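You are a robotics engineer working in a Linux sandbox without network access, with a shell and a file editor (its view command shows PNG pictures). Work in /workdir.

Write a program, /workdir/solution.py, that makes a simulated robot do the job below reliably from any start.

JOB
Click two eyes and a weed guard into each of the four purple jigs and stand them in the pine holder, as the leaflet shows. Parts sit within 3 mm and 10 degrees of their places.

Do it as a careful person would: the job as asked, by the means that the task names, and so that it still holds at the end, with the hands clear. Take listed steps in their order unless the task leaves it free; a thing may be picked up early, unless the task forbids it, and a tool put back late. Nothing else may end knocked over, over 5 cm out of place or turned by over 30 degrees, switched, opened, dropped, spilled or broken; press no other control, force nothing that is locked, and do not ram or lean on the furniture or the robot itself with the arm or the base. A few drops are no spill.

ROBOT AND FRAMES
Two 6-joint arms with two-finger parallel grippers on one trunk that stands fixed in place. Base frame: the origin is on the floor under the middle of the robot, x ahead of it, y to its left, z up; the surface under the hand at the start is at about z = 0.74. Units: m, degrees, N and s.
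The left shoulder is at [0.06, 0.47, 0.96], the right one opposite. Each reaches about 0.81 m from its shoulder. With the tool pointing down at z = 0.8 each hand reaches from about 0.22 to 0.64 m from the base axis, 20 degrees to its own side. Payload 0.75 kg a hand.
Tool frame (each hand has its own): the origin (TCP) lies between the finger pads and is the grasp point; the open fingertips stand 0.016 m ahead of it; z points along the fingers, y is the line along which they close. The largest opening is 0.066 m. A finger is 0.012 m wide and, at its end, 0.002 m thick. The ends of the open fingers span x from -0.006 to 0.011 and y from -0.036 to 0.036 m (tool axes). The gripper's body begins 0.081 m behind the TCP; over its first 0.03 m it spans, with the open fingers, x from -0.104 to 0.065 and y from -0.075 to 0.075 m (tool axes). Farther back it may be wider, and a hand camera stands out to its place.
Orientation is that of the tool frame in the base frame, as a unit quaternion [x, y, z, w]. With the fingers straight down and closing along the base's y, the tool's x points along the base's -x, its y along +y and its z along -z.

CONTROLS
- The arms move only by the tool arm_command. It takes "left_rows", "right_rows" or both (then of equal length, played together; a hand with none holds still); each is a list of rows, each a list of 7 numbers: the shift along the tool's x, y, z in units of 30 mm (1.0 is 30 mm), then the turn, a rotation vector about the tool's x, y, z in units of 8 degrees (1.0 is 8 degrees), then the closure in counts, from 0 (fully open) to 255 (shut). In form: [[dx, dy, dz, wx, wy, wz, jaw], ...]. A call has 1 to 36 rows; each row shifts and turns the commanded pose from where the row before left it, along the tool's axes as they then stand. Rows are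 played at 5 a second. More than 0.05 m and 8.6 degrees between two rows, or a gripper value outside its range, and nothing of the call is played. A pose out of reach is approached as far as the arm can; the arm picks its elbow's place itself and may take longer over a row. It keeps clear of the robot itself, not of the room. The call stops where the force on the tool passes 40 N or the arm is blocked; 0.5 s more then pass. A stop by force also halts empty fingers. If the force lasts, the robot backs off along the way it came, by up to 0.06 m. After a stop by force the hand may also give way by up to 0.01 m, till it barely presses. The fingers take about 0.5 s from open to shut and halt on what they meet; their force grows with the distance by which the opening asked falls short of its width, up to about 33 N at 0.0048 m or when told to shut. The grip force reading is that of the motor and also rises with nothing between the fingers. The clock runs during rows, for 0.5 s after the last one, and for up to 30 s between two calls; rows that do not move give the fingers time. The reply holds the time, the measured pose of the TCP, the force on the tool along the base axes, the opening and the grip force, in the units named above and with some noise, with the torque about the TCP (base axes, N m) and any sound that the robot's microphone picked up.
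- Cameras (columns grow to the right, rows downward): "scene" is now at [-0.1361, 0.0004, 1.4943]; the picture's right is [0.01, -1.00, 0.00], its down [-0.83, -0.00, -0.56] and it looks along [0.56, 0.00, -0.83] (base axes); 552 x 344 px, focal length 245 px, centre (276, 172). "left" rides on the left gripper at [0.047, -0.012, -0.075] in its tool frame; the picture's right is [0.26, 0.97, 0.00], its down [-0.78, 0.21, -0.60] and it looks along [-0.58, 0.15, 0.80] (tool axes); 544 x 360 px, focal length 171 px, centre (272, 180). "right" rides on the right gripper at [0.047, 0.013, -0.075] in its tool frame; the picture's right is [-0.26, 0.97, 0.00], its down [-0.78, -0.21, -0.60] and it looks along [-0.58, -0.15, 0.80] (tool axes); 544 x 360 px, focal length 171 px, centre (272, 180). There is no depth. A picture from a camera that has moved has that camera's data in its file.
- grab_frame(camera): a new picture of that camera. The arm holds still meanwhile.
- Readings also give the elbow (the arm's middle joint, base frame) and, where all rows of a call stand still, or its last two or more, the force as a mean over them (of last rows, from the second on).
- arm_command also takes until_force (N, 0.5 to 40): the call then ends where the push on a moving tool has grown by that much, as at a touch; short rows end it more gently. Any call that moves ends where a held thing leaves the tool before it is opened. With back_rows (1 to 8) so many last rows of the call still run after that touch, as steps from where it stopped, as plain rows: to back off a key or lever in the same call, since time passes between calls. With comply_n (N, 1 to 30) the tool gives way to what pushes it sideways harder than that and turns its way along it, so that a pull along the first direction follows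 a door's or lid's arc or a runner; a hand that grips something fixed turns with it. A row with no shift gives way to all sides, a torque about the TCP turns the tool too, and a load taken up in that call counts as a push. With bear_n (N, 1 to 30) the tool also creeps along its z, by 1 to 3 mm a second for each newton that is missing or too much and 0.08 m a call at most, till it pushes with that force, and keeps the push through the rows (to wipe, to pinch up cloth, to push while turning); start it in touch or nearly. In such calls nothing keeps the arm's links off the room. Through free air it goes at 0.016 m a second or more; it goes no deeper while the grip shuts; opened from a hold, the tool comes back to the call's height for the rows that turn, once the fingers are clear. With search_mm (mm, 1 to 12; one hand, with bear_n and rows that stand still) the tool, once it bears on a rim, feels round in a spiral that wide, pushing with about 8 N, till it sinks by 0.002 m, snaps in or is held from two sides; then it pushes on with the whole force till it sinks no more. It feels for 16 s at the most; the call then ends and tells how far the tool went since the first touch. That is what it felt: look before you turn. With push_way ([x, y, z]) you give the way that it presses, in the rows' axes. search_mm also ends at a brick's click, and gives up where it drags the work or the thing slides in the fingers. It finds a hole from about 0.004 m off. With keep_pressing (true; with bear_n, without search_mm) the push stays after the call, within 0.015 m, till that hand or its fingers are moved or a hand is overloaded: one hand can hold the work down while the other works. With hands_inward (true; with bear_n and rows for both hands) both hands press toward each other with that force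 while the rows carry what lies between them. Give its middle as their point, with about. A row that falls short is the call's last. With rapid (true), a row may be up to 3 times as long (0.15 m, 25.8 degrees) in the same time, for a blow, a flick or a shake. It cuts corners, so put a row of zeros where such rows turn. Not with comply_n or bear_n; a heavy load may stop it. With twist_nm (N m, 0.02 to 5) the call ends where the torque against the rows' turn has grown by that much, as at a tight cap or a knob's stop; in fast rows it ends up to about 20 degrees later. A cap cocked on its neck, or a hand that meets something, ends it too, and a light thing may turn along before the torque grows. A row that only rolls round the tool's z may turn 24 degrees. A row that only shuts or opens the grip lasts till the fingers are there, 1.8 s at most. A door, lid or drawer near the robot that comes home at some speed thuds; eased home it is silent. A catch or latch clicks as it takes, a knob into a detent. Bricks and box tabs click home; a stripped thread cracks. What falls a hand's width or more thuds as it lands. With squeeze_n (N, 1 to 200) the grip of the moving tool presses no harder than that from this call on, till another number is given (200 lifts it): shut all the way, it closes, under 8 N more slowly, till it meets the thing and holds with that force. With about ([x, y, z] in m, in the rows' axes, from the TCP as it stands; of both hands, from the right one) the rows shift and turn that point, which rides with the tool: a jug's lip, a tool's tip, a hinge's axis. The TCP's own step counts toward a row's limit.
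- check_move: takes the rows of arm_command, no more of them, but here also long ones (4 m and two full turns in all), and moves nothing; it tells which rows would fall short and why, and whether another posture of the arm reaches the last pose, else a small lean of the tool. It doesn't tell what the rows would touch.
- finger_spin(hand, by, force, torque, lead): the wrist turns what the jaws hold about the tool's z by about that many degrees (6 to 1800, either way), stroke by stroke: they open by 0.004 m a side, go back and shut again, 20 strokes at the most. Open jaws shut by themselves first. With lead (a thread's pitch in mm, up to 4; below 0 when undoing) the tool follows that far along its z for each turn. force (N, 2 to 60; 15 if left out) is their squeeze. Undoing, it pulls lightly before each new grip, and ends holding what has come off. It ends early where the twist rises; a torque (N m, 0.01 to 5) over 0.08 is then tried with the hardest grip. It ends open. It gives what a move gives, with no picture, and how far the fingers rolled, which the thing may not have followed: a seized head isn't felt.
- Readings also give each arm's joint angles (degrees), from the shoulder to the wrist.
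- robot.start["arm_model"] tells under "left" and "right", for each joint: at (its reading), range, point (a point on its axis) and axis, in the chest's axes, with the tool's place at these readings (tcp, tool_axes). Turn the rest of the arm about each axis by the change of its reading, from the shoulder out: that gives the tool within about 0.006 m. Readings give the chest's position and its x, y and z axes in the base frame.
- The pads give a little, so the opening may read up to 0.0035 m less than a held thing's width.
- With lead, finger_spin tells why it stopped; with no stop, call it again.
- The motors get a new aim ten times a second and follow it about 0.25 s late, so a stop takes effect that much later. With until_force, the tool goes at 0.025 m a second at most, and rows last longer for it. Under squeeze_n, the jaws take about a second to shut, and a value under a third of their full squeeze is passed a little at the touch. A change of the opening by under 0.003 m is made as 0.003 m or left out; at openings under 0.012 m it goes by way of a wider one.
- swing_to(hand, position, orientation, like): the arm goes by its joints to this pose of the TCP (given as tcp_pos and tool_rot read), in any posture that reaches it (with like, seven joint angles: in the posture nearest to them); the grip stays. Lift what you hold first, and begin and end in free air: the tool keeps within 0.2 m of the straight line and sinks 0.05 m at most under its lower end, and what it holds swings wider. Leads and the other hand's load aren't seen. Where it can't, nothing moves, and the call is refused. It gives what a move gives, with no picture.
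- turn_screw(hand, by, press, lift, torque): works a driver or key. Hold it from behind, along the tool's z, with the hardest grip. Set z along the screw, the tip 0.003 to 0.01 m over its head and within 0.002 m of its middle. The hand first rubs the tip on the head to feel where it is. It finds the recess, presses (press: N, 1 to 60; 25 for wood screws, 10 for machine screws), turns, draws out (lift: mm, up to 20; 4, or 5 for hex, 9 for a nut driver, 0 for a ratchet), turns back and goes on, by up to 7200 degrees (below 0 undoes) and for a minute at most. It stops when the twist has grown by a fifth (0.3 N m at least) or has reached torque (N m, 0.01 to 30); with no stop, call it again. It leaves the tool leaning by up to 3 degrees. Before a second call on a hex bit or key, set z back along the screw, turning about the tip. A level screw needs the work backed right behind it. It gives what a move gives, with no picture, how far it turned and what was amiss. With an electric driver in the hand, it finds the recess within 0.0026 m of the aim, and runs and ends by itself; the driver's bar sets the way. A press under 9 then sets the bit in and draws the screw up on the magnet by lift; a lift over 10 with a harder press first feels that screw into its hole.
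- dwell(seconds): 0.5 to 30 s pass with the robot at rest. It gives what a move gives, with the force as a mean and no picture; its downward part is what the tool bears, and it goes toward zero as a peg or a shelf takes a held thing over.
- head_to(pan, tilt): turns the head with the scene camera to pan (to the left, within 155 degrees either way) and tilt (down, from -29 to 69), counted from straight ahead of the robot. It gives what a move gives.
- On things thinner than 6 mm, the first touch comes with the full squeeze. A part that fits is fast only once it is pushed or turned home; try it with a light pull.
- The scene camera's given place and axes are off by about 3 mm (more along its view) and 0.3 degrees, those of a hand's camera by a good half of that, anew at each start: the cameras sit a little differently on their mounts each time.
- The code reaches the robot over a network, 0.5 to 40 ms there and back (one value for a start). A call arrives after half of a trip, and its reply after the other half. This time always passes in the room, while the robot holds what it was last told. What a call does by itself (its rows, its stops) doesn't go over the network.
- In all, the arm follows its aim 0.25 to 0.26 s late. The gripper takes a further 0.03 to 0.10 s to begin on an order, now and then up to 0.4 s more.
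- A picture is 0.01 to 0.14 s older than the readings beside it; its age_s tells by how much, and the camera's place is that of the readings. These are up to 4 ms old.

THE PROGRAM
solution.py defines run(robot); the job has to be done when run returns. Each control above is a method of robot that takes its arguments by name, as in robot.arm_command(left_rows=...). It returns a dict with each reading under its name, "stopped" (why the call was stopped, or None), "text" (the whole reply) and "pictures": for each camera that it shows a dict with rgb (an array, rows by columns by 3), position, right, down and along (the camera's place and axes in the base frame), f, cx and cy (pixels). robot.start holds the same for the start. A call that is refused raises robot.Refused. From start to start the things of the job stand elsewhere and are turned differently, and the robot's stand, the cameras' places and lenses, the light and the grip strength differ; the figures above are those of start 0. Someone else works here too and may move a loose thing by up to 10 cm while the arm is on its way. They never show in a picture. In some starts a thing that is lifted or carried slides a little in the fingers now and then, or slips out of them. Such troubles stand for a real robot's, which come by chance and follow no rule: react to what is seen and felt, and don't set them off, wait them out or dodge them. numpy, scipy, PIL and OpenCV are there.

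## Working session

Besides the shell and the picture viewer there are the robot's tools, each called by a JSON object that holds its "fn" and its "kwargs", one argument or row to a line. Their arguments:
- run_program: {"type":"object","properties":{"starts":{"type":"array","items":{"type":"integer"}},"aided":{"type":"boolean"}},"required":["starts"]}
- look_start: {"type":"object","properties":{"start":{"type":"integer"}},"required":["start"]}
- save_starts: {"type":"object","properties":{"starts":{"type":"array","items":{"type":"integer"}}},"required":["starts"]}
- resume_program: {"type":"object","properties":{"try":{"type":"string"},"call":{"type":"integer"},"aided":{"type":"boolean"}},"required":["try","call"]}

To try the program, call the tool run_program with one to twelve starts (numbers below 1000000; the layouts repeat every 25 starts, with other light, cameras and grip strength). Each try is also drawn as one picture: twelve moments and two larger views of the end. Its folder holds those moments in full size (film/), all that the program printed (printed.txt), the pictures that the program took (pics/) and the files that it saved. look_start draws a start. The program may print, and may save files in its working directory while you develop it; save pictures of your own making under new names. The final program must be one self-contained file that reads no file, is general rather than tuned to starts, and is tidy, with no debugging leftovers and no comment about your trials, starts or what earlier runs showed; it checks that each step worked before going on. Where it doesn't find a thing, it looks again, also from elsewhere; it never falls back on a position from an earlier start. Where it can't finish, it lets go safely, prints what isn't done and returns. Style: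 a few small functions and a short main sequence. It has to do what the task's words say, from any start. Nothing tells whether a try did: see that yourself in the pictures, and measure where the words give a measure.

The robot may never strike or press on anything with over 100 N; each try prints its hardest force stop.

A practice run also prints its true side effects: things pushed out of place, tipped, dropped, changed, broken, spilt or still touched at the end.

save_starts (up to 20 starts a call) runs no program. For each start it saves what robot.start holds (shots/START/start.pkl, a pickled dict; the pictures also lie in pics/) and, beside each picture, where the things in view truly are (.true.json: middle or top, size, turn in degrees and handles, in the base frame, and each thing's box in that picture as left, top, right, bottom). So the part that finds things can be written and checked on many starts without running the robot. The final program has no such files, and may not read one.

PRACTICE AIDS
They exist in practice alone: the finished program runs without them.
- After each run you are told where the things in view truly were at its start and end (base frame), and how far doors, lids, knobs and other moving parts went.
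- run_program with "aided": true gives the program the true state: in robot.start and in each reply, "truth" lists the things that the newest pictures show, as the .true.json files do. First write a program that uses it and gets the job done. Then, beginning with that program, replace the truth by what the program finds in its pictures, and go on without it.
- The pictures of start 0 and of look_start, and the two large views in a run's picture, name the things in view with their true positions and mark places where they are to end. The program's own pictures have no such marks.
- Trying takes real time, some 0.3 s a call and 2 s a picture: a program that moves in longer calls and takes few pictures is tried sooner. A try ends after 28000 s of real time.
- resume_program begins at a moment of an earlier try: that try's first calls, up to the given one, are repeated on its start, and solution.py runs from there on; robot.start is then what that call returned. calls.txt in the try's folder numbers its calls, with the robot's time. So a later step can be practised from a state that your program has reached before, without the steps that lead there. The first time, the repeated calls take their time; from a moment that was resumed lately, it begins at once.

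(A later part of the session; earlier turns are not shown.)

```bash
cd /workdir && cat src/e_survey.py src/f_rig.py src/z_main.py tail.py
```

```text
# ---------------------------------------------------------------- the table from above

TABLE, CELL = 0.74, 4
GRID = np.stack(np.meshgrid(np.arange(200, 850, CELL), np.arange(-650, 700, CELL), indexing="ij"), -1) * MM
# Plans are boxes (x0, x1, y0, y1) with a weight for finding pine there; later ones cover earlier.
HOLDER_PLAN = ([(-162, 162, -74, 74, -1), (-145, 145, -57, 57, 1)]
               + [(x - 11, x + 11, -44, -10, -3) for x in POCKETS])
BOARD_PLAN = [(-88, 163, -116, 116, -1), (-72, 147, -100, 100, 1), (-68, -52, -55, 55, -3)]


def top_view(view, height):
    """The colours over GRID at this height, as multiples of the table's grey."""
    top = sample(view.rgb, view.pixels(np.insert(GRID, 2, height, -1))) + 1
    middle = top[(np.abs(GRID - [0.5, 0]) < [0.15, 0.45]).all(-1)]
    chroma = np.ptp(middle, axis=1) / middle.sum(1)
    return np.moveaxis(top / np.median(middle[chroma < np.percentile(chroma, 40)], 0), 2, 0)


def match_plan(view, plan, height):
    """Where on the table a pine thing with this plan lies."""
    r, g, b = top_view(view, height)
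    pine = np.prod(np.clip([12 * (g - b) / (r + g + b), 10 * (g / r - 0.7), 4 * (r - 0.85)], 0, 1), 0)
    cells = np.stack(np.mgrid[-52:53, -52:53], -1) * CELL
    best = Sighting(None, -np.inf)
    for yaw in range(0, 360, 2):
        x, y = np.moveaxis(cells @ turn(Z, rad(yaw))[:2, :2], 2, 0)
        weights = np.zeros(x.shape, np.float32)
        for x0, x1, y0, y1, weight in plan:
            weights[(x > x0) & (x < x1) & (y > y0) & (y < y1)] = weight
        fit = cv2.filter2D(pine, -1, weights, borderType=cv2.BORDER_CONSTANT) / (weights > 0).sum()
        if fit.max() > best.score:
            place = GRID.reshape(-1, 2)[fit.argmax()]
            best = Sighting(pose([*place, height]) @ spin(Z, yaw), fit.max())
    return best


def purple_spots(view, height):
    """The places of the jigs' heads."""
    r, g, b = top_view(view, height)
    purple = cv2.GaussianBlur(b + 0.3 * r - 1.3 * g, (0, 0), 1.5)
    peaks = (purple == cv2.dilate(purple, np.ones((9, 9)))) & (purple > max(0.15, 0.45 * purple.max()))
    return [np.r_[place, height] for place in GRID[peaks]]


def bare_table(view):
    """For each cell of GRID, how far around it the table is bare. Small grey patches are not table."""
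    top = top_view(view, TABLE)
    grey = cv2.GaussianBlur(top.mean(0), (0, 0), 0.8)
    even = (np.ptp(top, axis=0) < 0.14 * grey) & (np.hypot(*np.gradient(grey)) < 0.06) & (np.abs(grey - 1) < 0.4)
    bare = cv2.distanceTransform(np.pad(even[1:-1, 1:-1], 1).astype(np.uint8), cv2.DIST_L2, 5) * CELL * MM
    _, patch, sizes, _ = cv2.connectedComponentsWithStats((bare > 0.012).astype(np.uint8))
    return bare * ((patch > 0) & (sizes[patch, cv2.CC_STAT_AREA] * CELL ** 2 > 170 ** 2))


# ---------------------------------------------------------------- the workplace

Dropped = namedtuple("Dropped", "fitted place others")
CLEARANCE = 0.025
HEAD_TURNS = (0, 48), (20, 54), (-20, 54), (0, 56)
BASES = np.array([[0.06, y, 0.9, 0.11] for y in (-0.47, 0.47)])


def through(stops):
    """A path in short steps through joint angles."""
    return np.vstack([np.linspace(a, b, int(norm((b - a) * [2, 2, 2, 1, 1, 1]) / rad(7)) + 2)[1:]
                      for a, b in zip(stops, stops[1:])])


class Rig:
    """The robot, and what is known of the things on the table."""

    def __init__(self, robot):
        self.robot, self.readings, self.heard = robot, dict(robot.start), ""
        self.holder = self.board = None
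        self.stock = {name: set(range(len(spots))) for name, spots in SPOTS.items()}
        self.standing, self.unchecked, self.lying, self.strays = {}, set(), [], []
        self.plan = self.dropped = None
        self.bare, self.back, self.searches, self.upset = np.zeros(GRID.shape[:2]), 1.0, 0, False
        self.dice = np.random.default_rng(0)
        self.arms = self.left, self.right = Arm(self, "left"), Arm(self, "right")

    def call(self, control, **arguments):
        reply = getattr(self.robot, control)(**arguments)
        self.readings.update(reply)
        self.heard += "".join(row for row in reply["text"].splitlines() if row.startswith("heard"))
        return reply

    @property
    def has_clicked(self):
        return self.heard.rfind("snap") > self.heard.rfind("pop")

    @property
    def jig_hand(self):
        return next((arm for arm in self.arms if arm.load and arm.load.name == "jig"), None)

    def other(self, arm):
        return self.right if arm is self.left else self.left

    def overview(self):
        """Find the holder and the parts board with the head's camera, turning it if need be."""
        for arm in self.arms:
            self.park(arm)
        for pan, tilt in HEAD_TURNS:
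            picture = self.call("grab_frame", camera="scene")["pictures"]["scene"]
            view = View(picture, camera_pose(picture))
            holder, board = match_plan(view, HOLDER_PLAN, 0.758), match_plan(view, BOARD_PLAN, 0.75)
            if min(holder.score, board.score) > 0.45:
                return view, holder.pose, board.pose
            self.call("head_to", pan=pan, tilt=tilt)
        raise Trouble("the holder or the parts board is not in sight")

    def survey(self):
        view, self.holder, self.board = self.overview()
        self.holder[2, 3], self.board[2, 3] = HOLDER_HEIGHT, BOARD_HEIGHT
        self.back = max(apply(self.holder, HOLDER[0].cloud)[:, 0].max(), self.board[0, 3] + 0.13)
        self.bare = bare_table(view)
        taken = np.reshape([(self.holder @ BERTHS[k])[:3, 3] for k in self.standing], (-1, 3))
        self.lying = [place for place in purple_spots(view, 0.768)
                      if (norm(taken - place, axis=1) > 0.028).all()]

    def lose(self, name, fitted, place):
        """Note that a jig or a part now lies loose near a place."""
        if name == "jig":
            self.dropped = Dropped(fitted, place, self.lying)
        else:
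            self.strays.append((name, place))

    def bare_around(self, points):
        """How far around each point the table is bare."""
        cells = np.rint((points[..., :2] - GRID[0, 0]) / (CELL * MM)).astype(int)
        return self.bare[tuple(np.moveaxis(np.clip(cells, 0, np.subtract(self.bare.shape, 1)), -1, 0))]

    def floor(self, body):
        """The height that each of these balls has to stay above."""
        x, r = body[..., 0], body[..., 3]
        return np.where(x - r < 0.2, 0.84, np.where(self.bare_around(body) > 0.7 * r, TABLE + 0.008, 0.765))

    def room(self, body, *others):
        """How far balls stay from the table, the things on it, the leaflet behind and others."""
        x, _, z, r = body.reshape(-1, 4).T
        obstacles = [BASES, *others]
        if self.holder is not None:
            obstacles += [balls(self.board @ SPOTS["guard"][k], GUARD_BALLS) for k in self.stock["guard"]]
            obstacles += [balls(self.holder @ BERTHS[k], DONE_BALLS) for k in self.standing]
        heights = np.minimum(z - self.floor(body).ravel(), 0.59 * (z - TABLE) + 0.81 * (self.back - x))
        return min((heights - r).min(), distance(body, np.vstack(obstacles)))

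    def route(self, arm, goal):
        """A free path through joint space, or None. A load had better stay low over the table."""
        other = self.other(arm)
        obstacle = other.body(other.q, other.load)
        ends = np.array([arm.q, goal])
        need = min(CLEARANCE, self.room(arm.body(ends, arm.load), obstacle) - 0.004)
        drawn_in = [ends + share * (TUCKED - ends) * [1, 1, 1, 0, 0, 0] for share in (0, 0.2, 0.4, 0.7, 1)]
        random = [ends + self.dice.normal(size=(2, 6)) * rad(size) for size in range(8, 68) for _ in range(3)]
        paths = [through([arm.q, *np.clip(vias, *EASY_LIMITS), goal]) for vias in drawn_in + random]
        paths[0] = through(ends)

        def risk(path):
            x, _, z = arm.links(path)[2][:, :3, 3].T
            return np.sum(1 + 60 * np.maximum(self.holder[0, 3] - 0.08 - x, 0) + 10 * np.maximum(z - 0.95, 0))

        return next((path for path in (sorted(paths, key=risk) if arm.load else paths)
                     if self.room(arm.body(path, arm.load), obstacle) > need), None)

    def travel(self, arm, goal, together=False):
        """Go to joint angles. The other arm makes way, unless the two are to work together."""
        other = self.other(arm)
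        crowded = distance(arm.body(goal, arm.load), other.body(other.q, other.load)) < 0.03
        path = self.route(arm, goal) if together or not crowded else None
        if path is None and not together:
            self.park(other)
            path = self.route(arm, goal)
        if path is None:
            raise Trouble(f"there is no free way for the {arm.name} arm")
        arm.engaged, arm.in_the_open = False, goal
        note("way", len(path), (arm.links(path)[2][:, 0, 3].min() - self.holder[0, 3]), arm.links(path)[2][:, 2, 3].max()) if arm.load else 0
        arm.follow(path)

    def park(self, arm):
        if np.abs(arm.q - REST).max() > rad(3):
            self.travel(arm, REST, together=True)
# ---------------------------------------------------------------- the job

MOST_STEPS, MOST_TROUBLES, MOST_ATTEMPTS = 200, 30, 5
SEARCH_OFFSETS = [mm * MM * turn(Z, 2.4 * k)[0] for k, mm in enumerate([0, 40, 40, 70, 70, 70, 0, 130, 130, 130, 200, 200, 200, 0])]


def pass_toward(rig, arm, grip):
    """Pass the jig to the other hand, as the next step to this arm having it in this grip."""
    giver = rig.jig_hand
    jig = giver.load
    between = sorted((neck_grip(roll) for roll in (35, -35, 0)), key=lambda neck: -clearance(neck, jig.grip))
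    if "guard" in jig.fitted:
        between.append(guard_grip(SEATS["guard"], -np.copysign(155, inv(jig.pose)[1, 3]), 20))
    between += [head_grip(eye) for eye in EYES]
    for count in (1, 3) if giver is arm else (0, 2):
        for way in permutations(between, count):
            chain = [jig.grip, *way, grip]
            if min(map(clearance, chain, chain[1:])) > 0.0025:
                return take_over(rig, rig.other(giver), chain[1])
    lay_down(rig, giver)


def retrieve(rig):
    """Take the next step toward a part that is astray being back in the board."""
    name, near = rig.strays[0]
    rig.survey()
    place = np.r_[near[:2], TABLE + 0.01] + SEARCH_OFFSETS[rig.searches % len(SEARCH_OFFSETS)]
    arm = handier(rig, place, rig.right)
    if rig.searches >= len(SEARCH_OFFSETS):
        print("A dropped", name, "cannot be picked up")
        rig.strays, rig.searches = rig.strays[1:], 0
    elif arm is rig.jig_hand:
        free = min(set(EYES) - arm.load.fitted, default=EYES[0])
        pass_toward(rig, rig.other(arm), neck_grip(0) if arm is rig.left else head_grip(free))
    else:
        put_away(rig, arm)
        fetch_stray(rig, arm, name, place)
        put_away(rig, arm)


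def assemble(rig, jig):
    """Take the next step toward the eyes and then the guard being in the jig."""
    missing = [place for place in SEATS if place not in jig.fitted]
    place = jig.grip.name if jig.grip.name in missing else missing[0]
    name, sides = ("guard", EYES) if place == "guard" else ("eye", [place])
    part = rig.right.load
    if rig.jig_hand is not rig.left or jig.grip.name not in sides or rig.left.needs_new_grip:
        pass_toward(rig, rig.left, head_grip(sides[-1]))
    elif part is None and not rig.stock[name]:
        raise Stuck(f"no {name} is left")
    elif part is None:
        fetch_part(rig, rig.right, name)
    elif part.name != name or rig.right.needs_new_grip:
        put_away(rig, rig.right)
    else:
        fit(rig, rig.right, place)


def shelve(rig, hand):
    """Take the next step toward the finished jig standing in the holder."""
    grip, arm, berth = rig.plan = rig.plan or plan_standing(rig)
    if hand is arm and hand.load.grip is grip and not hand.needs_new_grip:
        stand(rig, arm, berth)
    else:
        pass_toward(rig, arm, grip)


def advance(rig):
    """Take the next step of the job; True when it is done."""
    hand = rig.jig_hand
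    hopeless = [arm for arm in rig.arms if arm.load and arm.load.attempts >= MOST_ATTEMPTS]
    if hopeless:
        lay_down(rig, hopeless[0])
    elif rig.dropped:
        fetch_jig(rig)
    elif rig.strays:
        retrieve(rig)
    elif hand and len(hand.load.fitted) < len(SEATS):
        assemble(rig, hand.load)
    elif hand:
        shelve(rig, hand)
    elif rig.unchecked:
        check_berth(rig, min(rig.unchecked))
    else:
        fetch_jig(rig)
    return len(rig.standing) == len(BERTHS) and not rig.unchecked


def clear_hands(rig):
    """Lay down what is still held and take the hands away."""
    for arm in rig.arms:
        if arm.load:
            lay_down(rig, arm)
        rig.park(arm)
    return True


def recover(rig):
    """Get the hands free after a step that failed, and look at the table anew."""
    rig.plan, rig.upset = None, False
    for arm in rig.arms:
        if arm.has_lost_load:
            note("LOST", arm.name, arm.load.name)
            rig.lose(arm.load.name, arm.load.fitted, arm.tool[:3, 3])
            rig.unchecked, arm.load = set(rig.standing), None
    for arm in rig.arms:
        if arm.engaged:
            arm.engaged = False
            arm.observe(0.02)
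            try:
                arm.move(way_out(rig, arm), pace=8)
            except OutOfReach:
                arm.follow(through([arm.q, arm.in_the_open]))
    rig.survey()


def way_out(rig, arm):
    """The tool pose that takes a hand away from its work: a jig goes up, a part back along its stem."""
    if arm is rig.jig_hand:
        return shift(z=HOVER) @ arm.tool
    if arm.load:
        return arm.tool @ arm.load.pose @ shift(z=HOVER) @ inv(arm.load.pose)
    return arm.tool @ shift(z=-50)


def persist(rig, next_step, most_troubles):
    """Take steps until one tells that all is done, recovering from those that fail."""
    for _ in range(MOST_STEPS):
        try:
            if rig.upset:
                recover(rig)
            if next_step(rig):
                return True
        except (Trouble, rig.robot.Refused) as trouble:
            print("A step failed:", trouble)
            rig.upset, most_troubles = True, most_troubles - 1
            if most_troubles == 0 or isinstance(trouble, Stuck):
                break
    return False


def run(robot):
    rig = Rig(robot)
    done = persist(rig, advance, MOST_TROUBLES)
    persist(rig, clear_hands, 4)
    if done:
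        print("All four jigs stand in the holder with their eyes and guards.")
    else:
        print("Not done:", len(BERTHS) - len(rig.standing), "jigs are not finished and in the holder;",
              len(rig.unchecked), "of those in it are not checked.")

# ======== development logging ========
import pickle as _pk, traceback as _tb
np.set_printoptions(linewidth=220,suppress=True,precision=1)
_LOG=[]; _CL={}; _ST=dict(n=0,depth=0,last=None,tag='',rig=None)
def note(*a): _LOG.append(dict(kind='note',n=_ST['n'],tag=_ST['tag'],text=' '.join('%.2f'%x if isinstance(x,float) else str(x) for x in a)))
def _pack(parts):
    out=[]
    for p in parts:
        k=hash(p.cloud.round(5).tobytes()); _CL.setdefault(k,p.cloud.astype(np.float32)); out.append((k,p.tint,p.role))
    return out
def _call(self,control,**kw):
    r=_call0(self,control,**kw); _ST['n']+=1; _ST['rig']=self
    e=dict(kind='call',n=_ST['n'],control=control,tag=_ST['tag'],r={k:v for k,v in r.items() if k not in('pictures','text')},extra=[x for x in r['text'].splitlines() if not x.startswith(('left','right','chest','time','head ','stops so far'))])
    if control=='grab_frame': _ST['last']=(_ST['n'],kw['camera']); e['pic']={k:v for k,v in r['pictures'][kw['camera']].items() if k!='rgb'}
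    _LOG.append(e); return r
_call0=Rig.call; Rig.call=_call
def _wrapv(name):
    f=getattr(View,name)
    def g(self,parts,T,*a,**k):
        _ST['depth']+=1
        try: s=f(self,parts,T,*a,**k)
        finally: _ST['depth']-=1
        if not _ST['depth']:
            rig=_ST['rig']; h=_ST['last'][1]
            _LOG.append(dict(kind=name,n=_ST['last'][0],hand=h,tag=_ST['tag'],mount=self.mount,screens=[(None,x[1].astype(np.float32),x[2],x[3]) for x in self.screens],parts=_pack(parts),T0=T,T=s.pose,score=s.score,args=a,kw=k,tool=getattr(rig,h).tool if h!='scene' else None,fn=_tb.extract_stack(limit=2)[0].name))
        return s
    setattr(View,name,g)
_wrapv('track'); _wrapv('search')
def _wrapf(name):
    f=globals()[name]
    def g(*a,**k):
        if name=='put_away' and not a[1].load: return
        old=_ST['tag']; _ST['tag']=name+':'+','.join(x if isinstance(x,str) else x.name for x in a if isinstance(x,(str,Arm))); n0=_ST['n']; note('begin')
        try: return f(*a,**k)
        except Exception as e: note('EXC',repr(e)); raise
        finally: _ST['tag']=old
    globals()[name]=g
for _n in ('fetch_jig','fetch_part','take_over','fit','stand','check_berth','fetch_stray','lay_down','put_away'):
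    if _n in globals(): _wrapf(_n)
_run0=run
def run(robot):
    try: _run0(robot)
    except Exception: print(_tb.format_exc()[-700:])
    finally: _pk.dump((_LOG,_CL),open('log.pkl','wb')); print('calls',_ST['n'])
```

```bash
cd /workdir && sed -n 1,380p src/g_skills.py
```

```text
# ---------------------------------------------------------------- grips and sight

Grip = namedtuple("Grip", "name pose opening width")
STAND_OFF, HOVER = 70, 45


def grasp(point, way, camera_side, depth):
    """The tool pose that points along way and has point between its pads, depth past the TCP."""
    return pose(np.multiply(point, MM)) @ facing(way, camera_side) @ shift(-PAD_X, 0, -depth)


def head_grip(free, lean=0, swing=0):
    """By the top and bottom of the head, from the side that leaves this eye's cheek free."""
    T = spin(X, lean) @ spin(Z, swing) @ grasp([0, 0, 0], SEATS[free][:3, 2], -X, 7.5 + abs(lean) / 10)
    return Grip(free, T, 38 - abs(lean) / 4, 22.3 + abs(lean) / 20)


def guard_grip(frame, around, lean, depth=11):
    """Across a guard, leaning from its axis toward the camera's side."""
    return Grip("guard", frame @ spin(Z, around) @ shift(z=19) @ spin(Y, lean) @ grasp([0, 0, 0], -Z, X, depth), 18, 4.5)


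def rim_grip(around, lean=0, depth=FINGERTIP - 1.3):
    """By an eye's rim, leaning from the side of its dome toward the camera's side."""
    return Grip("rim", spin(Z, around) @ shift(z=1.5) @ spin(Y, lean) @ grasp([0, 0, 0], -Z, X, depth), 20, 11.5)


def neck_grip(roll, lean=14, depth=9, opening=22):
    """Across the neck, from below if not rolled about it, leaning toward the hook."""
    T = shift(27, 0, -2.9) @ spin(X, roll) @ spin(Y, -lean) @ grasp([0, 0, 0], Z, -X, depth)
    return Grip("neck", T, opening, 7)


def cheek_grip(fitted, lean, side):
    """By both cheeks or their eyes, from above and leaning toward the nose."""
    left, right = (14.7 if eye in fitted else 9.4 for eye in EYES)
    T = spin(Y, -lean) @ grasp([0, (left - right) / 2, 0], -Z, side * X, 11)
    return Grip("cheeks", T, left + right + 12, left + right - 0.5)


def clear_of(grip, obstacles):
    """How far the open hand stays from balls in the jig's frame on its way to a grip."""
    tools = np.array([grip.pose @ shift(z=-back) for back in (0, 15, 30, 50)])
    return distance(balls(tools, hand_balls(grip.opening)), obstacles)


def clearance(a, b):
    """How far the two hands stay apart when they hold a jig in these grips."""
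    return min(clear_of(one, balls(other.pose, hand_balls(other.width))) for one, other in ((a, b), (b, a)))


GUARD_GRIPS = [grip for around in range(0, 360, 10) for lean in range(-45, 121, 5)
                  for grip in [guard_grip(SEATS["guard"], around, lean)]
                  if clear_of(grip, balls(pose(), JIG_BALLS[2:])) > 0.001]


class Load:
    """A thing in a hand: its pose in the tool's frame, and how often work with it was begun in vain."""

    def __init__(self, name, grip, in_hand, width, fitted):
        self.name, self.grip, self.pose, self.width, self.fitted = name, grip, in_hand, width, fitted
        self.attempts = 0

    @property
    def shape(self):
        return shape_of(self.name, self.fitted)

    @property
    def balls(self):
        if self.name == "jig":
            return DONE_BALLS if "guard" in self.fitted else JIG_BALLS
        return GUARD_BALLS if self.name == "guard" else EYE_BALLS

    def inspect(self, view):
        """Follow the thing in the fingers; it may have slid."""
        doubt = {"jig": (2, 4), "eye": ([1.5, 0.3, 0.1], 2), "guard": ([1.5, 0.3, 0.8], 1)}[self.name]
        seen = view.track(self.shape, self.pose, *doubt)
        if seen.score < (0.45 if self.name == "eye" else 0.62):
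            wider = view.regain(self.shape, self.pose, np.array([PAD_X, 0, 10]) * MM)
            note("regain", seen.score, wider.score, np.round(off(self.pose, wider.pose), 1)) if wider.score > seen.score + 0.1 else 0
            seen = unless_better(seen, [wider])
        if seen.score > max(0.4, view.score(self.shape, self.pose) + 0.04):
            self.pose = seen.pose


class Target:
    """A thing that one hand watches and moves toward; its pose is as that arm reckons."""

    def __init__(self, arm, shape, guesses):
        self.arm, self.shape, arm.engaged = arm, shape, True
        self.find(guesses)

    def look(self):
        view, load = self.arm.look(), self.arm.load
        if load:
            load.inspect(view)
            view.screens += [view.silhouette(part) for part in placed(load.pose, load.shape, "screen")]
        self.view, self.seen_from = view, self.arm.tool
        return view

    def find(self, guesses, least_score=0.45):
        seen = self.look().search(self.shape, [inv(self.arm.tool) @ guess for guess in guesses])
        if seen.score < least_score:
            raise Trouble("a thing is not where it was expected")
        self.anchor(seen)

    def accept(self, seen):
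        self.pose = self.arm.tool @ seen.pose

    def anchor(self, seen):
        self.accept(seen)
        self.axes, self.best_score = self.pose[:3, :3], seen.score

    def update(self):
        """Look again. Close views tell little of the thing's turn, so the clearest is trusted for that."""
        mm, degrees = off(self.seen_from, self.arm.tool)
        last, prior = inv(self.arm.tool) @ [self.pose, pose(self.pose[:3, 3], self.axes)]
        seen = self.look().track(self.shape, last, 0.8 + 0.08 * mm + 0.1 * degrees, 1, prior=prior)
        self.accept(seen)
        if seen.score > self.best_score:
            self.anchor(seen)
        elif seen.score < 0.85 * self.best_score:
            wider = self.view.track(self.shape, seen.pose, 20, 6, WIDE)
            if wider.score > max(0.45, seen.score + 0.1):
                self.anchor(wider)
            elif seen.score < 0.4:
                self.find([self.pose], 0.7)

    @property
    def in_hand(self):
        return self.arm.load.pose if self.arm.load else pose()

    def error(self, goal):
        """Where the hand, or its load if it has one, is from a pose in the thing's frame."""
        return gap(pose(), inv(self.pose @ goal) @ self.arm.tool @ self.in_hand)

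    def align(self, goal, within):
        """Bring the hand, or its load, to a pose in the thing's frame; z matters least."""
        arm, stalls = self.arm, 0
        for k in range(6):
            wanted, before = self.pose @ goal @ inv(self.in_hand), arm.tool
            if norm(self.error(goal)[3:]) < rad(1 + k / 2):
                wanted = pose((self.pose @ goal)[:3, 3], (before @ self.in_hand)[:3, :3]) @ inv(self.in_hand)
            arm.settle(wanted, max(within, 0.8), 2)
            stalls += off(arm.tool, wanted)[0] > max(1.5, 0.75 * off(before, wanted)[0])
            self.update()
            error = self.error(goal)
            mm = norm(error[:3] * [1, 1, 0.5]) / MM
            note("align", (error[:3] / MM).round(1), np.degrees(error[3:]).round(1), stalls)
            if stalls == 3 or mm < within and norm(error[3:]) < rad(1.5 + within + k / 2):
                break
        if mm > 1.5 + 2 * within:
            raise Trouble("the hand does not get to its mark")

    def arrive(self, goal):
        self.align(goal, 0.8)


class Stray(Target):
    """A loose eye or guard. Its size tells little of how far away it is; what it lies on tells more."""

    def __init__(self, arm, name, guesses):
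        self.name, self.points = name, np.vstack([part.cloud for part in LOOSE[name]])
        super().__init__(arm, LOOSE[name], guesses)

    def surroundings(self, view):
        """Balls of the holder's and the board's faces, the faces' heights, and balls of what stands on them."""
        rig, tool, faces, heights, things = self.arm.rig, self.arm.tool, [], [], []
        stock = [balls(SPOTS[name][k], table) for name, table in (("eye", EYE_BALLS), ("guard", GUARD_BALLS))
                 for k in rig.stock[name]]
        jigs = [balls(BERTHS[k], DONE_BALLS) for k in rig.standing]
        for rough, shape, paved, fittings in ((rig.holder, HOLDER, HOLDER_FACES, [PIN_BALLS * MM, *jigs]),
                                              (rig.board, board_shape(rig.stock), BOARD_FACES, stock)):
            seen = view.sweep(shape, inv(tool) @ nearby(rough, self.arm), 10)
            T, doubt = (seen.pose, 0) if seen.score > 0.45 else (inv(tool) @ rough, 15)
            faces.append(balls(T, paved))
            heights.append(rough[2, 3] + paved[:, 2:].sum(1) * MM)
            things += [balls(T, table / MM + [0, 0, 0, doubt]) for table in fittings]
        return np.vstack(faces), np.concatenate(heights), np.vstack(things)

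    def find(self, guesses, least_score=0.55):
        """Try the guesses' attitudes on each speck in sight; near ones are the likelier."""
        view, tool, found = self.look(), self.arm.tool, []
        faces, heights, things = self.surroundings(view)
        camera = tool @ view.mount
        for sight in specks(view, self.name, things):
            beside = norm(np.cross(faces[:, :3] - view.mount[:3, 3], sight), axis=1)
            ground, sight = heights[beside < 3 * MM].max(initial=TABLE), tool[:3, :3] @ sight
            place = camera[:3, 3] + sight * (ground + 0.004 - camera[2, 3]) / sight[2]
            if sight[2] < -0.55 and place[0] < self.arm.rig.back + 0.02:
                centred = pose(place, np.array(guesses)[:, :3, :3]) @ pose(-self.points.mean(0))
                seen = view.sweep(self.shape, inv(tool) @ centred, 4)
                note("speck", seen.score, (place / MM).round())
                if seen.score > min(least_score, 0.55):
                    found.append((seen.score - norm(place - guesses[0][:3, 3]), ground, seen))
        if not found:
            raise Trouble(f"the loose {self.name} is not in sight")
        _, self.ground, seen = max(found, key=lambda f: f[0])
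        self.anchor(seen)
        obstacles = np.vstack([faces[heights > self.ground + 0.003], things])
        obstacles = balls(inv(self.pose) @ tool, obstacles / MM)
        self.obstacles = obstacles[norm(obstacles[:, :3], axis=1) < 0.12]

    def accept(self, seen):
        """Slide the thing along the line of sight until it rests on its ground."""
        T, camera = self.arm.tool @ [seen.pose, self.arm.mount]
        sight = (T - camera)[:3, 3]
        self.pose = pose(sight * (self.ground - apply(T, self.points)[:, 2].min()) / sight[2]) @ T

    def arrive(self, goal):
        """Set the fingertips down on the ground beside the thing; that tells how high the ground is."""
        for doubt in (8, 3):
            self.align(inv(self.pose) @ shift(z=doubt) @ self.pose @ goal, 1.2)
            self.arm.move(shift(z=-doubt) @ self.pose @ goal, pace=2, pressing=True)
            self.arm.relax()
            note("ground", (self.arm.tool - self.pose @ goal)[2, 3] / MM)
            self.ground += (self.arm.tool - self.pose @ goal)[2, 3]
            self.update()
            note("there", (self.error(goal)[:3] / MM).round(1))
            if norm(self.error(goal)[:3]) < 2 * MM:
                break


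def nearby(T, arm):
    """Guesses around a pose: nearer to the hand's camera and farther, and turned as it sees them."""
    way = unit(T[:3, 3] - (arm.tool @ arm.mount)[:3, 3])
    return [step(T, np.r_[way * mm * MM, way * rad(degrees)]) for mm in (0, -14, 14) for degrees in (0, -7, 7)]


def any_turns(rig, count):
    return Rotation.from_quat(rig.dice.normal(size=(count, 4))).as_matrix()


def cheapest(costs, check):
    """The index of the lowest finite cost that passes the check."""
    for index in np.argsort(costs)[:500]:
        if np.isfinite(costs[index]) and check(index):
            return index
    raise OutOfReach("no posture reaches there")


# ---------------------------------------------------------------- picking up

def go_over(rig, arm, tools, costs):
    """Travel to a stand-off for the handiest of several tool poses; returns its index."""
    near, far = arm.joints(tools), arm.joints(tools @ shift(z=-STAND_OFF))

    def free(i):
        return min(rig.room(arm.body(far[i], arm.load)), rig.room(balls(tools[i], GRIPPER))) > 0.005

    best = cheapest(costs + strain(near) + strain(far), free)
    rig.travel(arm, far[best])
    return best


def go_look(rig, arm, place, away=100, unlike=None):
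    """Bring the hand's camera over a place, if asked from another side than a line of sight."""
    tools = pose(place, any_turns(rig, 20000)) @ shift(-18, 0, STAND_OFF - away)
    sights = unit(place - (tools @ shift(z=-STAND_OFF) @ arm.mount)[:, :3, 3])
    costs = 3 * (1 + sights[:, 2])
    if unlike is not None:
        costs += 6 * np.maximum(rad(45) - np.arccos(sights @ unlike), 0)
    go_over(rig, arm, tools, costs)


def go_over_grips(rig, arm, thing, options):
    """The same for pairs of a grip on a thing and a cost; opens the fingers and returns the grip."""
    if not options:
        raise Trouble("there is no room for the fingers")
    grips, costs = zip(*options)
    tools = thing @ np.array([grip.pose for grip in grips])
    grip = grips[go_over(rig, arm, tools, costs + 2 * (1 + tools[:, 2, 2]) + np.abs(tools[:, 2, 1]))]
    arm.grip(grip.opening)
    return grip


def close_on(target, grip, name, fitted=None):
    """Close in on a thing along the fingers and grip it."""
    arm = target.arm
    for back in (40, 14):
        target.align(grip.pose @ shift(z=-back), back / 7)
    target.arrive(grip.pose)
    in_hand = inv(arm.tool) @ target.pose
    arm.grip(0)
    arm.observe(0.005)
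    note("width", arm.opening)
    if abs(arm.opening - grip.width) > 2:
        let_go(arm, grip.opening)
        raise Missed(f"the grip on the {name} failed")
    centred = shift(y=-(in_hand @ grip.pose @ shift(PAD_X, 0, 10))[1, 3] / MM) @ in_hand
    arm.load = Load(name, grip, centred, arm.opening, fitted)


def let_go(arm, opening, back=STAND_OFF):
    arm.load, arm.engaged = None, True
    arm.grip(opening)
    arm.observe(0.01)
    arm.move(arm.tool @ shift(z=-20), pace=8)
    arm.move(arm.tool @ shift(z=20 - back))
    arm.engaged = False


def lift(arm):
    arm.move(shift(z=12) @ arm.tool, pace=4)
    arm.move(shift(z=50) @ arm.tool)
    arm.engaged = False
    arm.load.inspect(arm.look())


def overreach(thing, shape, grip):
    """How many millimetres the open fingertips lie below a thing's lowest point."""
    ground = apply(thing, np.vstack([part.cloud for part in shape]))[:, 2].min()
    tips = np.vstack([(FINGER[1:3] + [0, grip.opening / 2, 0]) * [1, side, 1] for side in (1, -1)])
    return (ground - apply(thing @ grip.pose, tips * MM)[:, 2].min()) / MM


def raised(thing, grip, mm):
    return grip._replace(pose=inv(thing) @ shift(z=mm) @ thing @ grip.pose)


def any_heading(attitudes):
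    return [spin(Z, yaw) @ T for T in attitudes for yaw in range(0, 360, 15)]


def handier(rig, place, favourite):
    """The arm for a place on the table: the favourite if it is not too far, or after failures the other."""
    near, far = (norm((place - arm.shoulder)[:2]) for arm in (favourite, rig.other(favourite)))
    swap = rig.searches % 3 == 2 and max(near, far) < 0.72
    return favourite if (near < max(0.69, far)) != swap else rig.other(favourite)


def jig_grips(fitted, by_head):
    """Grips on a loose jig with their costs; those from which the work goes on best are cheapest."""
    options = [(head_grip(eye, lean, swing), abs(lean) / 15 + abs(swing) / 30 + 5 * (not by_head))
               for eye in EYES for lean in range(-15, 16, 5) for swing in range(-30, 31, 10)]
    options += [(cheek_grip(fitted, lean, side), 5 * (not by_head)) for lean in range(-20, 41, 10) for side in (1, -1)]
    options += [(neck_grip(roll, lean, 12, 17), 5 * by_head) for roll in range(0, 360, 10) for lean in range(-10, 41, 10)]
    if "guard" not in fitted:
        return options
    return [(grip, 0) for grip in GUARD_GRIPS] + [
        (grip, cost + 2) for grip, cost in options if clear_of(grip, balls(SEATS["guard"], GUARD_BALLS)) > 0]


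def fetch_jig(rig):
    """Lift the jig that was left lying, or else the nearest new one."""
    rig.survey()
    fitted, near, others = rig.dropped or Dropped(set(), np.array([0, 0.3, 0.76]), [])
    places = [place for place in rig.lying if all(norm(place - other) > 0.012 for other in others)]
    if not places:
        rig.dropped = None
        raise Trouble("a jig is not to be seen")
    place = min(places, key=lambda place: norm(place - near))
    arm = handier(rig, place, rig.left)
    put_away(rig, arm)
    rig.searches += 1
    resting = any_heading(spin(X, [0, 45, -45, 90, -90, 135, -135] if rig.dropped else [90, -90]))
    go_look(rig, arm, place)
    target = Target(arm, jig_shape(fitted), pose(place) @ resting)
    options = [(raised(target.pose, grip, mm), cost + mm / 2) for grip, cost in jig_grips(fitted, arm is rig.left)
               for mm in [max(overreach(target.pose, target.shape, grip), 0)] if mm < 3]
    grip = go_over_grips(rig, arm, target.pose, options)
    target.find(nearby(target.pose, arm))
    close_on(target, grip, "jig", fitted)
    rig.dropped, rig.searches = None, 0
    lift(arm)


def watch_spot(rig, arm, spot):
    return Target(arm, placed(inv(spot), board_shape(rig.stock)), nearby(rig.board @ spot, arm))


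def fetch_part(rig, arm, name):
    """Lift the next eye or guard out of the parts board."""
    key = min(rig.stock[name])
    spot = SPOTS[name][key]
    if name == "guard":
        options = [(guard_grip(pose(), 180 + yaw, lean), abs(yaw) / 200 + lean / 60)
                   for yaw in range(-45, 46, 15) for lean in (20, 30, 45)]
    else:
        options = [(rim_grip(yaw, lean), (yaw == 0) + abs(lean) / 7) for yaw in (0, 180) for lean in (0, -10, 10)]
```

```bash
cd /workdir && sed -n 380,725p src/g_skills.py
```

```text
        options = [(rim_grip(yaw, lean), (yaw == 0) + abs(lean) / 7) for yaw in (0, 180) for lean in (0, -10, 10)]
    grip = go_over_grips(rig, arm, rig.board @ spot, options)
    try:
        close_on(watch_spot(rig, arm, spot), grip, name)
    except Missed:
        rig.stock[name].remove(key)
        rig.lose(name, None, (rig.board @ spot)[:3, 3])
        raise
    rig.stock[name].remove(key)
    lift(arm)


def stray_grips(target):
    """Grips on a loose part with the fingertips on the ground; the nearer to its stem's line the cheaper."""
    arm, thing = target.arm, target.pose
    grip_at = rim_grip if target.name == "eye" else partial(guard_grip, pose())
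    for around, lean in product(range(0, 360, 10), range(-180, 180, 4)):
        grip = grip_at(around, lean, 10)
        tool = thing @ grip.pose
        sight = unit((thing - tool @ arm.mount)[:3, 3])
        if abs(tool[2, 1]) < 0.1 and max(sight[2], tool[2, 2]) < -0.65:
            grip = raised(thing, grip, overreach(thing, target.shape, grip))
            room = clear_of(grip, target.obstacles) / MM
            if room > -4:
                yield grip, abs(lean) / 8 + max(3 - room, 0) + arm.rig.dice.uniform(0, 0.2 * arm.rig.searches)


def fetch_stray(rig, arm, name, place):
    """Look around a place for a loose eye or guard, look at it from close by, and lift it."""
    resting = any_heading([spin(Y, 90)]) if name == "guard" else [spin(Y, 180), *any_heading(spin(Y, [15, 49, 90]))]
    rig.searches += 1
    arm.grip(50)
    for away in (130, 80):
        go_look(rig, arm, place, away)
        target = Stray(arm, name, pose(place) @ resting)
        place = target.pose[:3, 3]
    rig.strays[0] = name, place
    grip = go_over_grips(rig, arm, target.pose, list(stray_grips(target)))
    note("grip", np.degrees(np.arccos([target.pose[2, 2], -grip.pose[2, 2], -(target.pose @ grip.pose)[2, 2]])).round(), clear_of(grip, target.obstacles) / MM)
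    target.find([target.pose])
    close_on(target, grip, name)
    rig.strays.pop(0)
    arm.load.attempts, rig.searches = 2, 0
    lift(arm)


# ---------------------------------------------------------------- putting a stem into a hole

TRIES = np.array([[0, 0], [1.3, 0], [-1.3, 0], [0, 1.2], [0, -1.2], [0, 0], [2.6, 0], [-2.6, 0], [0, 0],
                  [-1.5, -1.2], [1.5, 1.2], [1.5, -1.2], [-1.5, 1.2], [0, 2.4], [0, -2.4], [0, 0]])
SIGHT_BIAS = (-0.3, 0)
SURELY_IN = {"eye": 0.6, "guard": 1.6, "board": 2.2}


class Stroke:
    """A straight move of a held part along its stem, from a known height over its seat."""

    def __init__(self, arm, height, seat):
        self.arm, self.height, self.seat = arm, height, seat
        self.start = arm.tool @ arm.load.pose
        self.way = -self.start[:3, 2]
        self.first = self.apart()

    def apart(self):
        return (self.seat() - self.arm.measured @ self.arm.load.pose)[:3, 3] @ self.way / MM

    def press(self, beyond, twist=(0, 0, 0)):
        """Aim so far beyond the seat; returns how far from it the part still is."""
        aim = step(self.start, np.r_[self.way * (self.height + beyond) * MM, twist])
        self.arm.move(aim @ inv(self.arm.load.pose), pace=2, pressing=True)
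        left = self.height + self.apart() - self.first
        note("push", self.height + beyond, left, norm(self.arm.rig.readings[self.arm.name + "_ft_force"]), self.arm.rig.heard)
        return left

    def undo(self):
        self.arm.move(self.start @ shift(z=2) @ inv(self.arm.load.pose), pace=4)


def feel_for_hole(target, goal, seat, surely_in, size=1.0):
    """Touch down lightly around goal, a pose of the held part; yields the strokes on which it sinks in."""
    arm = target.arm
    toward_camera = facing(Z, (inv(arm.load.pose) @ arm.mount)[:3, 3])
    for x, y in TRIES * size + SIGHT_BIAS:
        target.align(goal @ toward_camera @ shift(x, y, STEM + 3) @ inv(toward_camera), 0.7 * size)
        stroke, arm.rig.heard = Stroke(arm, target.error(goal)[2] / MM, seat), ""
        stroke.press(-1)
        left = stroke.press(5)
        if left < surely_in or arm.rig.has_clicked:
            yield stroke
        else:
            stroke.undo()
            surely_in = max(surely_in, min(left, STEM + 1) - 3.5)
        for hand in arm.rig.arms:
            hand.observe(0.01)


def put_back(rig, arm):
    """Set the held eye or guard into a free hole of the board."""
    part = arm.load
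    part.attempts += 1
    if -part.pose[2, 2] < np.cos(rad(35 if part.name == "eye" else 65)):
        raise OutOfReach(f"the {part.name} is held too much aslant")
    key = max(set(range(len(SPOTS[part.name]))) - rig.stock[part.name])
    spot = SPOTS[part.name][key]
    turns = spin(Z, np.arange(0, 360, 15))
    tools = rig.board @ spot @ turns @ inv(part.pose)
    along_rail = np.abs(tools[:, :3, 1] @ rig.board[:3, 1])
    goal = turns[go_over(rig, arm, tools, 3 * (1 + tools[:, 2, 2] + along_rail))]
    target = watch_spot(rig, arm, spot)
    target.align(shift(z=25) @ goal, 3)
    for _ in feel_for_hole(target, goal, pose, SURELY_IN["board"], 0.7):
        arm.relax()
        rig.stock[part.name].add(key)
        return let_go(arm, part.width + 8)
    raise Trouble(f"the {part.name} does not go back into the board")


def lay_down(rig, arm):
    """Lay the load on a bare patch of the table, where and how it is easiest to pick up again."""
    load, count = arm.load, 200000
    home = (arm if load.name == "jig" else rig.right).shoulder
    patches = GRID[(rig.bare > 0.03) & (np.abs(GRID[..., 0] - rig.holder[0, 3] - 0.01) < 0.14)]
    patches = patches[norm(patches - arm.shoulder[:2], axis=1) < 0.71]
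    if len(patches) == 0:
        raise Trouble("there is no bare patch on the table")
    hands = spin(Z, rig.dice.uniform(0, 360, count)) @ spin(Y, rig.dice.uniform(115, 245, count))
    poses = pose(np.insert(rig.dice.choice(patches, count), 2, TABLE, 1), (hands @ load.pose)[:, :3, :3])
    hand, held = balls(poses @ inv(load.pose), GRIPPER), balls(poses, load.balls)
    resting = (TABLE + held[..., 3] - held[..., 2]).max(1)
    fall = np.maximum((rig.floor(hand) + 0.006 + hand[..., 3] - hand[..., 2]).max(1) - resting, 0)
    poses[:, 2, 3] += resting + fall
    homeward = (home - poses[:, :3, 3]) * [1, 1, 0]
    costs = (600 * fall + 100 * (resting + held[..., 2].mean(1) - TABLE) - 30 * np.minimum(rig.bare_around(held).min(1), 0.08)
             + 150 * np.maximum(norm(homeward, axis=1) - 0.5, 0))
    if load.name != "jig":
        costs -= 2 * (poses[:, :3, 2] * unit(homeward)).sum(1)
    if load.name == "eye":
        costs += np.abs(np.degrees(np.arccos(poses[:, 2, 2])) - 45) / 4
    best = go_over(rig, arm, poses @ inv(load.pose), costs)
    note("lay", (poses[best, :3, 3] / MM).round(), poses[best, :3, 2].round(2) * 100, fall[best] / MM)
    arm.engaged = True
    arm.move(shift(z=-5) @ poses[best] @ inv(load.pose), pace=4, pressing=True)
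    arm.relax()
    rig.lose(load.name, load.fitted, poses[best, :3, 3])
    let_go(arm, load.grip.opening)


def put_away(rig, arm):
    """Free a hand of its eye or guard, if it has one."""
    if arm.load:
        try:
            put_back(rig, arm)
        except OutOfReach:
            lay_down(rig, arm)


# ---------------------------------------------------------------- work with both hands

def meet(rig, worker, goal):
    """Present the held jig so that the other hand can come to goal, a tool pose on the jig."""
    holder, count = rig.other(worker), 30000
    jig = holder.load
    jig.attempts += 1
    middle = np.array([rig.holder[0, 3], 0, 0.86])
    places = middle + rig.dice.uniform([-0.09, -0.12, 0], [0.04, 0.12, 0.14], (count, 3))
    poses = pose(places, any_turns(rig, count))
    tools = {holder: poses @ inv(jig.pose), worker: poses @ goal}
    near = {arm: arm.joints(T) for arm, T in tools.items()}
    far = {arm: arm.joints(T @ shift(z=-STAND_OFF)) for arm, T in tools.items()}
    looks_up = (tools[worker] @ worker.mount)[:, 2, 2]
    costs = (sum(strain(near[arm]) + strain(far[arm]) + 0.1 * norm(near[arm] - arm.q, axis=1) for arm in tools)
             + 3 * np.maximum(looks_up + 0.5, 0) + norm((places - middle) * [9, 3, 6], axis=1)
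             + 6 * np.maximum(rad(65) - near[worker][:, 2], 0))

    def free(i):
        return all(rig.room(arm.body(np.array([near[arm][i], far[arm][i]]), arm.load)) > 0.03 for arm in tools)

    best = cheapest(costs, free)
    rig.travel(holder, near[holder][best])
    jig.inspect(holder.look())
    rig.travel(worker, far[worker][best], together=True)
    shape = jig.shape + placed(inv(jig.pose), fingers(holder.opening), "screen")
    return Target(worker, shape, nearby(holder.tool @ jig.pose, worker))


def take_over(rig, taker, grip):
    """The other hand passes the jig to this one."""
    giver = rig.other(taker)
    put_away(rig, taker)
    taker.grip(grip.opening)
    close_on(meet(rig, taker, grip.pose), grip, "jig", giver.load.fitted)
    let_go(giver, giver.load.grip.opening)
    taker.observe(0.01)
    taker.engaged = False
    taker.load.inspect(taker.look())


def press_home(rig, stroke):
    """Push harder until the part clicks. The hand with the jig gives way and turns, so the part turns along."""
    arm, holder = stroke.arm, rig.other(stroke.arm)
    relative, twist = inv(holder.measured) @ arm.measured, np.zeros(3)
    for beyond in range(9, 72, 4):
        if rig.has_clicked or holder.has_slid or norm(rig.readings[arm.name + "_ft_force"]) > 35:
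            break
        stroke.press(beyond, twist)
        twist += 0.8 * gap(arm.measured, holder.measured @ relative)[3:]
    if not rig.has_clicked:
        stroke.undo()
    return rig.has_clicked


def evidence(view, jig_pose, fitted, place):
    """How much better a view of a jig agrees with a part being in its place than with none."""
    return view.score(jig_shape({*fitted, place}), jig_pose) - view.score(jig_shape({*fitted} - {place}), jig_pose)


def leave_fitted(rig, arm, target, place, goal):
    """Let go of a part that has clicked in at goal, and see that it stays."""
    holder, part = rig.other(arm), arm.load
    for hand in (arm, holder):
        hand.relax()
    target.pose = arm.tool @ part.pose @ inv(goal)
    let_go(arm, part.width + 6, 45)
    holder.observe(0.01)
    view, jig = arm.look(), holder.load
    seen = view.track(jig_shape({*jig.fitted, place}), inv(arm.tool) @ target.pose, 5, 5, (10, 8, 6, 4, 3, 2, 2))
    note("fitted", seen.score, evidence(view, seen.pose, jig.fitted, place), rig.heard)
    if not rig.has_clicked or evidence(view, seen.pose, jig.fitted, place) < -0.02:
        rig.lose(part.name, None, holder.tool[:3, 3])
        raise Trouble(f"the {place} has come out again")
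    jig.fitted.add(place)
    jig.attempts = 0


def fit(rig, arm, place):
    """Click the part in this hand into the jig in the other hand."""
    holder, seat = rig.other(arm), SEATS[place]
    if place == "guard":
        seat = seat @ spin(Z, -155 * np.sign(inv(holder.load.pose)[1, 3]))
    goal = seat @ inv(facing(Z, (inv(arm.load.pose) @ arm.mount)[:3, 3]))
    target = meet(rig, arm, goal @ inv(arm.load.pose))
    for height in (40, 20):
        if holder.has_slid or arm.has_slid:
            raise Trouble("a thing has slid in the fingers")
        target.align(goal @ shift(z=height), height / 10)
    strokes = feel_for_hole(target, goal, lambda: holder.measured @ holder.load.pose @ seat, SURELY_IN[arm.load.name])
    for stroke in islice(strokes, 2):
        if press_home(rig, stroke):
            return leave_fitted(rig, arm, target, place, goal)
        holder.load.inspect(holder.look())
        if holder.has_slid or arm.has_slid:
            break
    raise Trouble(f"the {place} does not click in")


# ---------------------------------------------------------------- standing a jig in the holder

def plan_berth(rig, arm, berth, earlier):
    """The cost of the handiest grip with which this arm fills a berth after earlier ones, and that grip."""
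    grips, place = np.array([grip.pose for grip in GUARD_GRIPS]), rig.holder @ BERTHS[berth]
    tools, outward = place @ grips, unit((place[:3, 3] - arm.shoulder) * [1, 1, 0])
    postures = arm.joints(np.stack([tools, shift(z=HOVER) @ tools, tools @ shift(z=-STAND_OFF)], 1))
    at_worst = arm.joints(step(place, np.r_[0.008 * outward, rad(4) * np.cross(Z, outward)]) @ grips)
    head_hidden = np.clip(grips[:, :3, 0] @ SEATS["guard"][:3, 2] + 0.3, 0, 0.4)
    low_view = np.clip(0.5 + (tools @ arm.mount)[:, 2, 2], 0, 1)
    costs = (strain(postures).mean(1) + 10 * np.maximum(at_worst[:, 1] - rad(63), 0) + head_hidden
             + 0.3 * (1 + tools[:, 2, 2]) + 0.7 * low_view + rig.dice.uniform(0, 0.1, len(tools)))
    neighbours = [balls(rig.holder @ BERTHS[k], DONE_BALLS) for k in earlier]
    best = cheapest(costs, lambda i: rig.room(arm.body(postures[i], None), *neighbours) > 0.008)
    return costs[best], GUARD_GRIPS[best]


def plan_standing(rig):
    """The grip, the arm and the berth for the next jig, such that the later ones get in as well."""
    free = set(range(len(BERTHS))) - set(rig.standing)

    @cache
    def fill(berth, earlier):
        options = [(100, None, None)]
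        for arm in rig.arms:
            with suppress(Trouble):
                options.append((*plan_berth(rig, arm, berth, earlier), arm))
        return min(options, key=lambda option: option[0])

    order = min(permutations(free), key=lambda order: sum(
        fill(berth, frozenset(order[:k]))[0] ** 2 * (1 + 0.1 * k) for k, berth in enumerate(order)))
    _, grip, arm = fill(order[0], frozenset())
    if grip is None:
        raise Trouble("no free pocket is within reach")
    return grip, arm, order[0]


def watch_berth(rig, arm, berth, jig):
    shape = HOLDER + [part for k in rig.standing for part in placed(BERTHS[k], jig, "screen")]
    return Target(arm, placed(inv(BERTHS[berth]), shape), nearby(rig.holder @ BERTHS[berth], arm))


def check_berth(rig, berth):
    """Fix head and shank of a jig from two sides. One that does not sit right counts as loose again."""
    arm, shape, place = rig.standing[berth], jig_shape(SEATS), rig.holder @ BERTHS[berth]
    marks = np.array([[0, 0, 0], [54, 0, -3]]) * MM
    across, pull, sight, scores = 0.02 * np.eye(3), 0, None, []
    for _ in range(2):
        go_look(rig, arm, apply(place, marks).mean(0), unlike=sight)
        target = watch_berth(rig, arm, berth, shape)
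        wanted = inv(arm.tool) @ target.pose
        seen = target.view.track(shape, wanted, 3, 6)
        if seen.score < 0.65:
            seen = target.view.regain(shape, wanted, wanted[:3, 3])
        found = apply(inv(wanted) @ seen.pose, marks)
        rays = unit(found - (inv(wanted) @ arm.mount)[:3, 3])
        blind = np.eye(3) - rays[:, :, None] * rays[:, None]
        across, pull = across + blind, pull + blind @ (found - marks)[..., None]
        sight = place[:3, :3] @ unit(rays.sum(0))
        scores.append(seen.score)
        note("view", seen.score, target.best_score, [round(100 * evidence(target.view, seen.pose, SEATS, p)) for p in SEATS])
    note("stands", (solve(across, pull)[..., 0] / MM).round(1).ravel())
    errors = np.maximum(solve(across, pull)[..., 0], [-np.inf, -np.inf, 0]) * [[1, 1, 1], [0, 1, 1]]
    rig.unchecked.remove(berth)
    arm.engaged = False
    if min(scores) < 0.45 or norm(errors, axis=1).max() > 3.5 * MM:
        del rig.standing[berth]
        rig.dropped = Dropped(set(SEATS), place[:3, 3], [])
        raise Trouble("the jig does not stand right")


def stand(rig, arm, berth):
    """Set the held jig into a berth."""
    jig, place = arm.load, rig.holder @ BERTHS[berth]
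    jig.attempts += 1
    rig.travel(arm, arm.joints(shift(z=HOVER) @ place @ inv(jig.pose)))
    target = watch_berth(rig, arm, berth, jig.shape)
    target.align(shift(z=24), 3)
    target.align(shift(z=9), 0.7)
    arm.move(target.pose @ shift(z=-1.5) @ inv(jig.pose), pace=2)
    target.update()
    note("down", (target.error(pose())[:3] / MM).round(1))
    rig.plan, rig.standing[berth] = None, arm
    rig.unchecked.add(berth)
    let_go(arm, jig.grip.opening, HOVER + 5)
```

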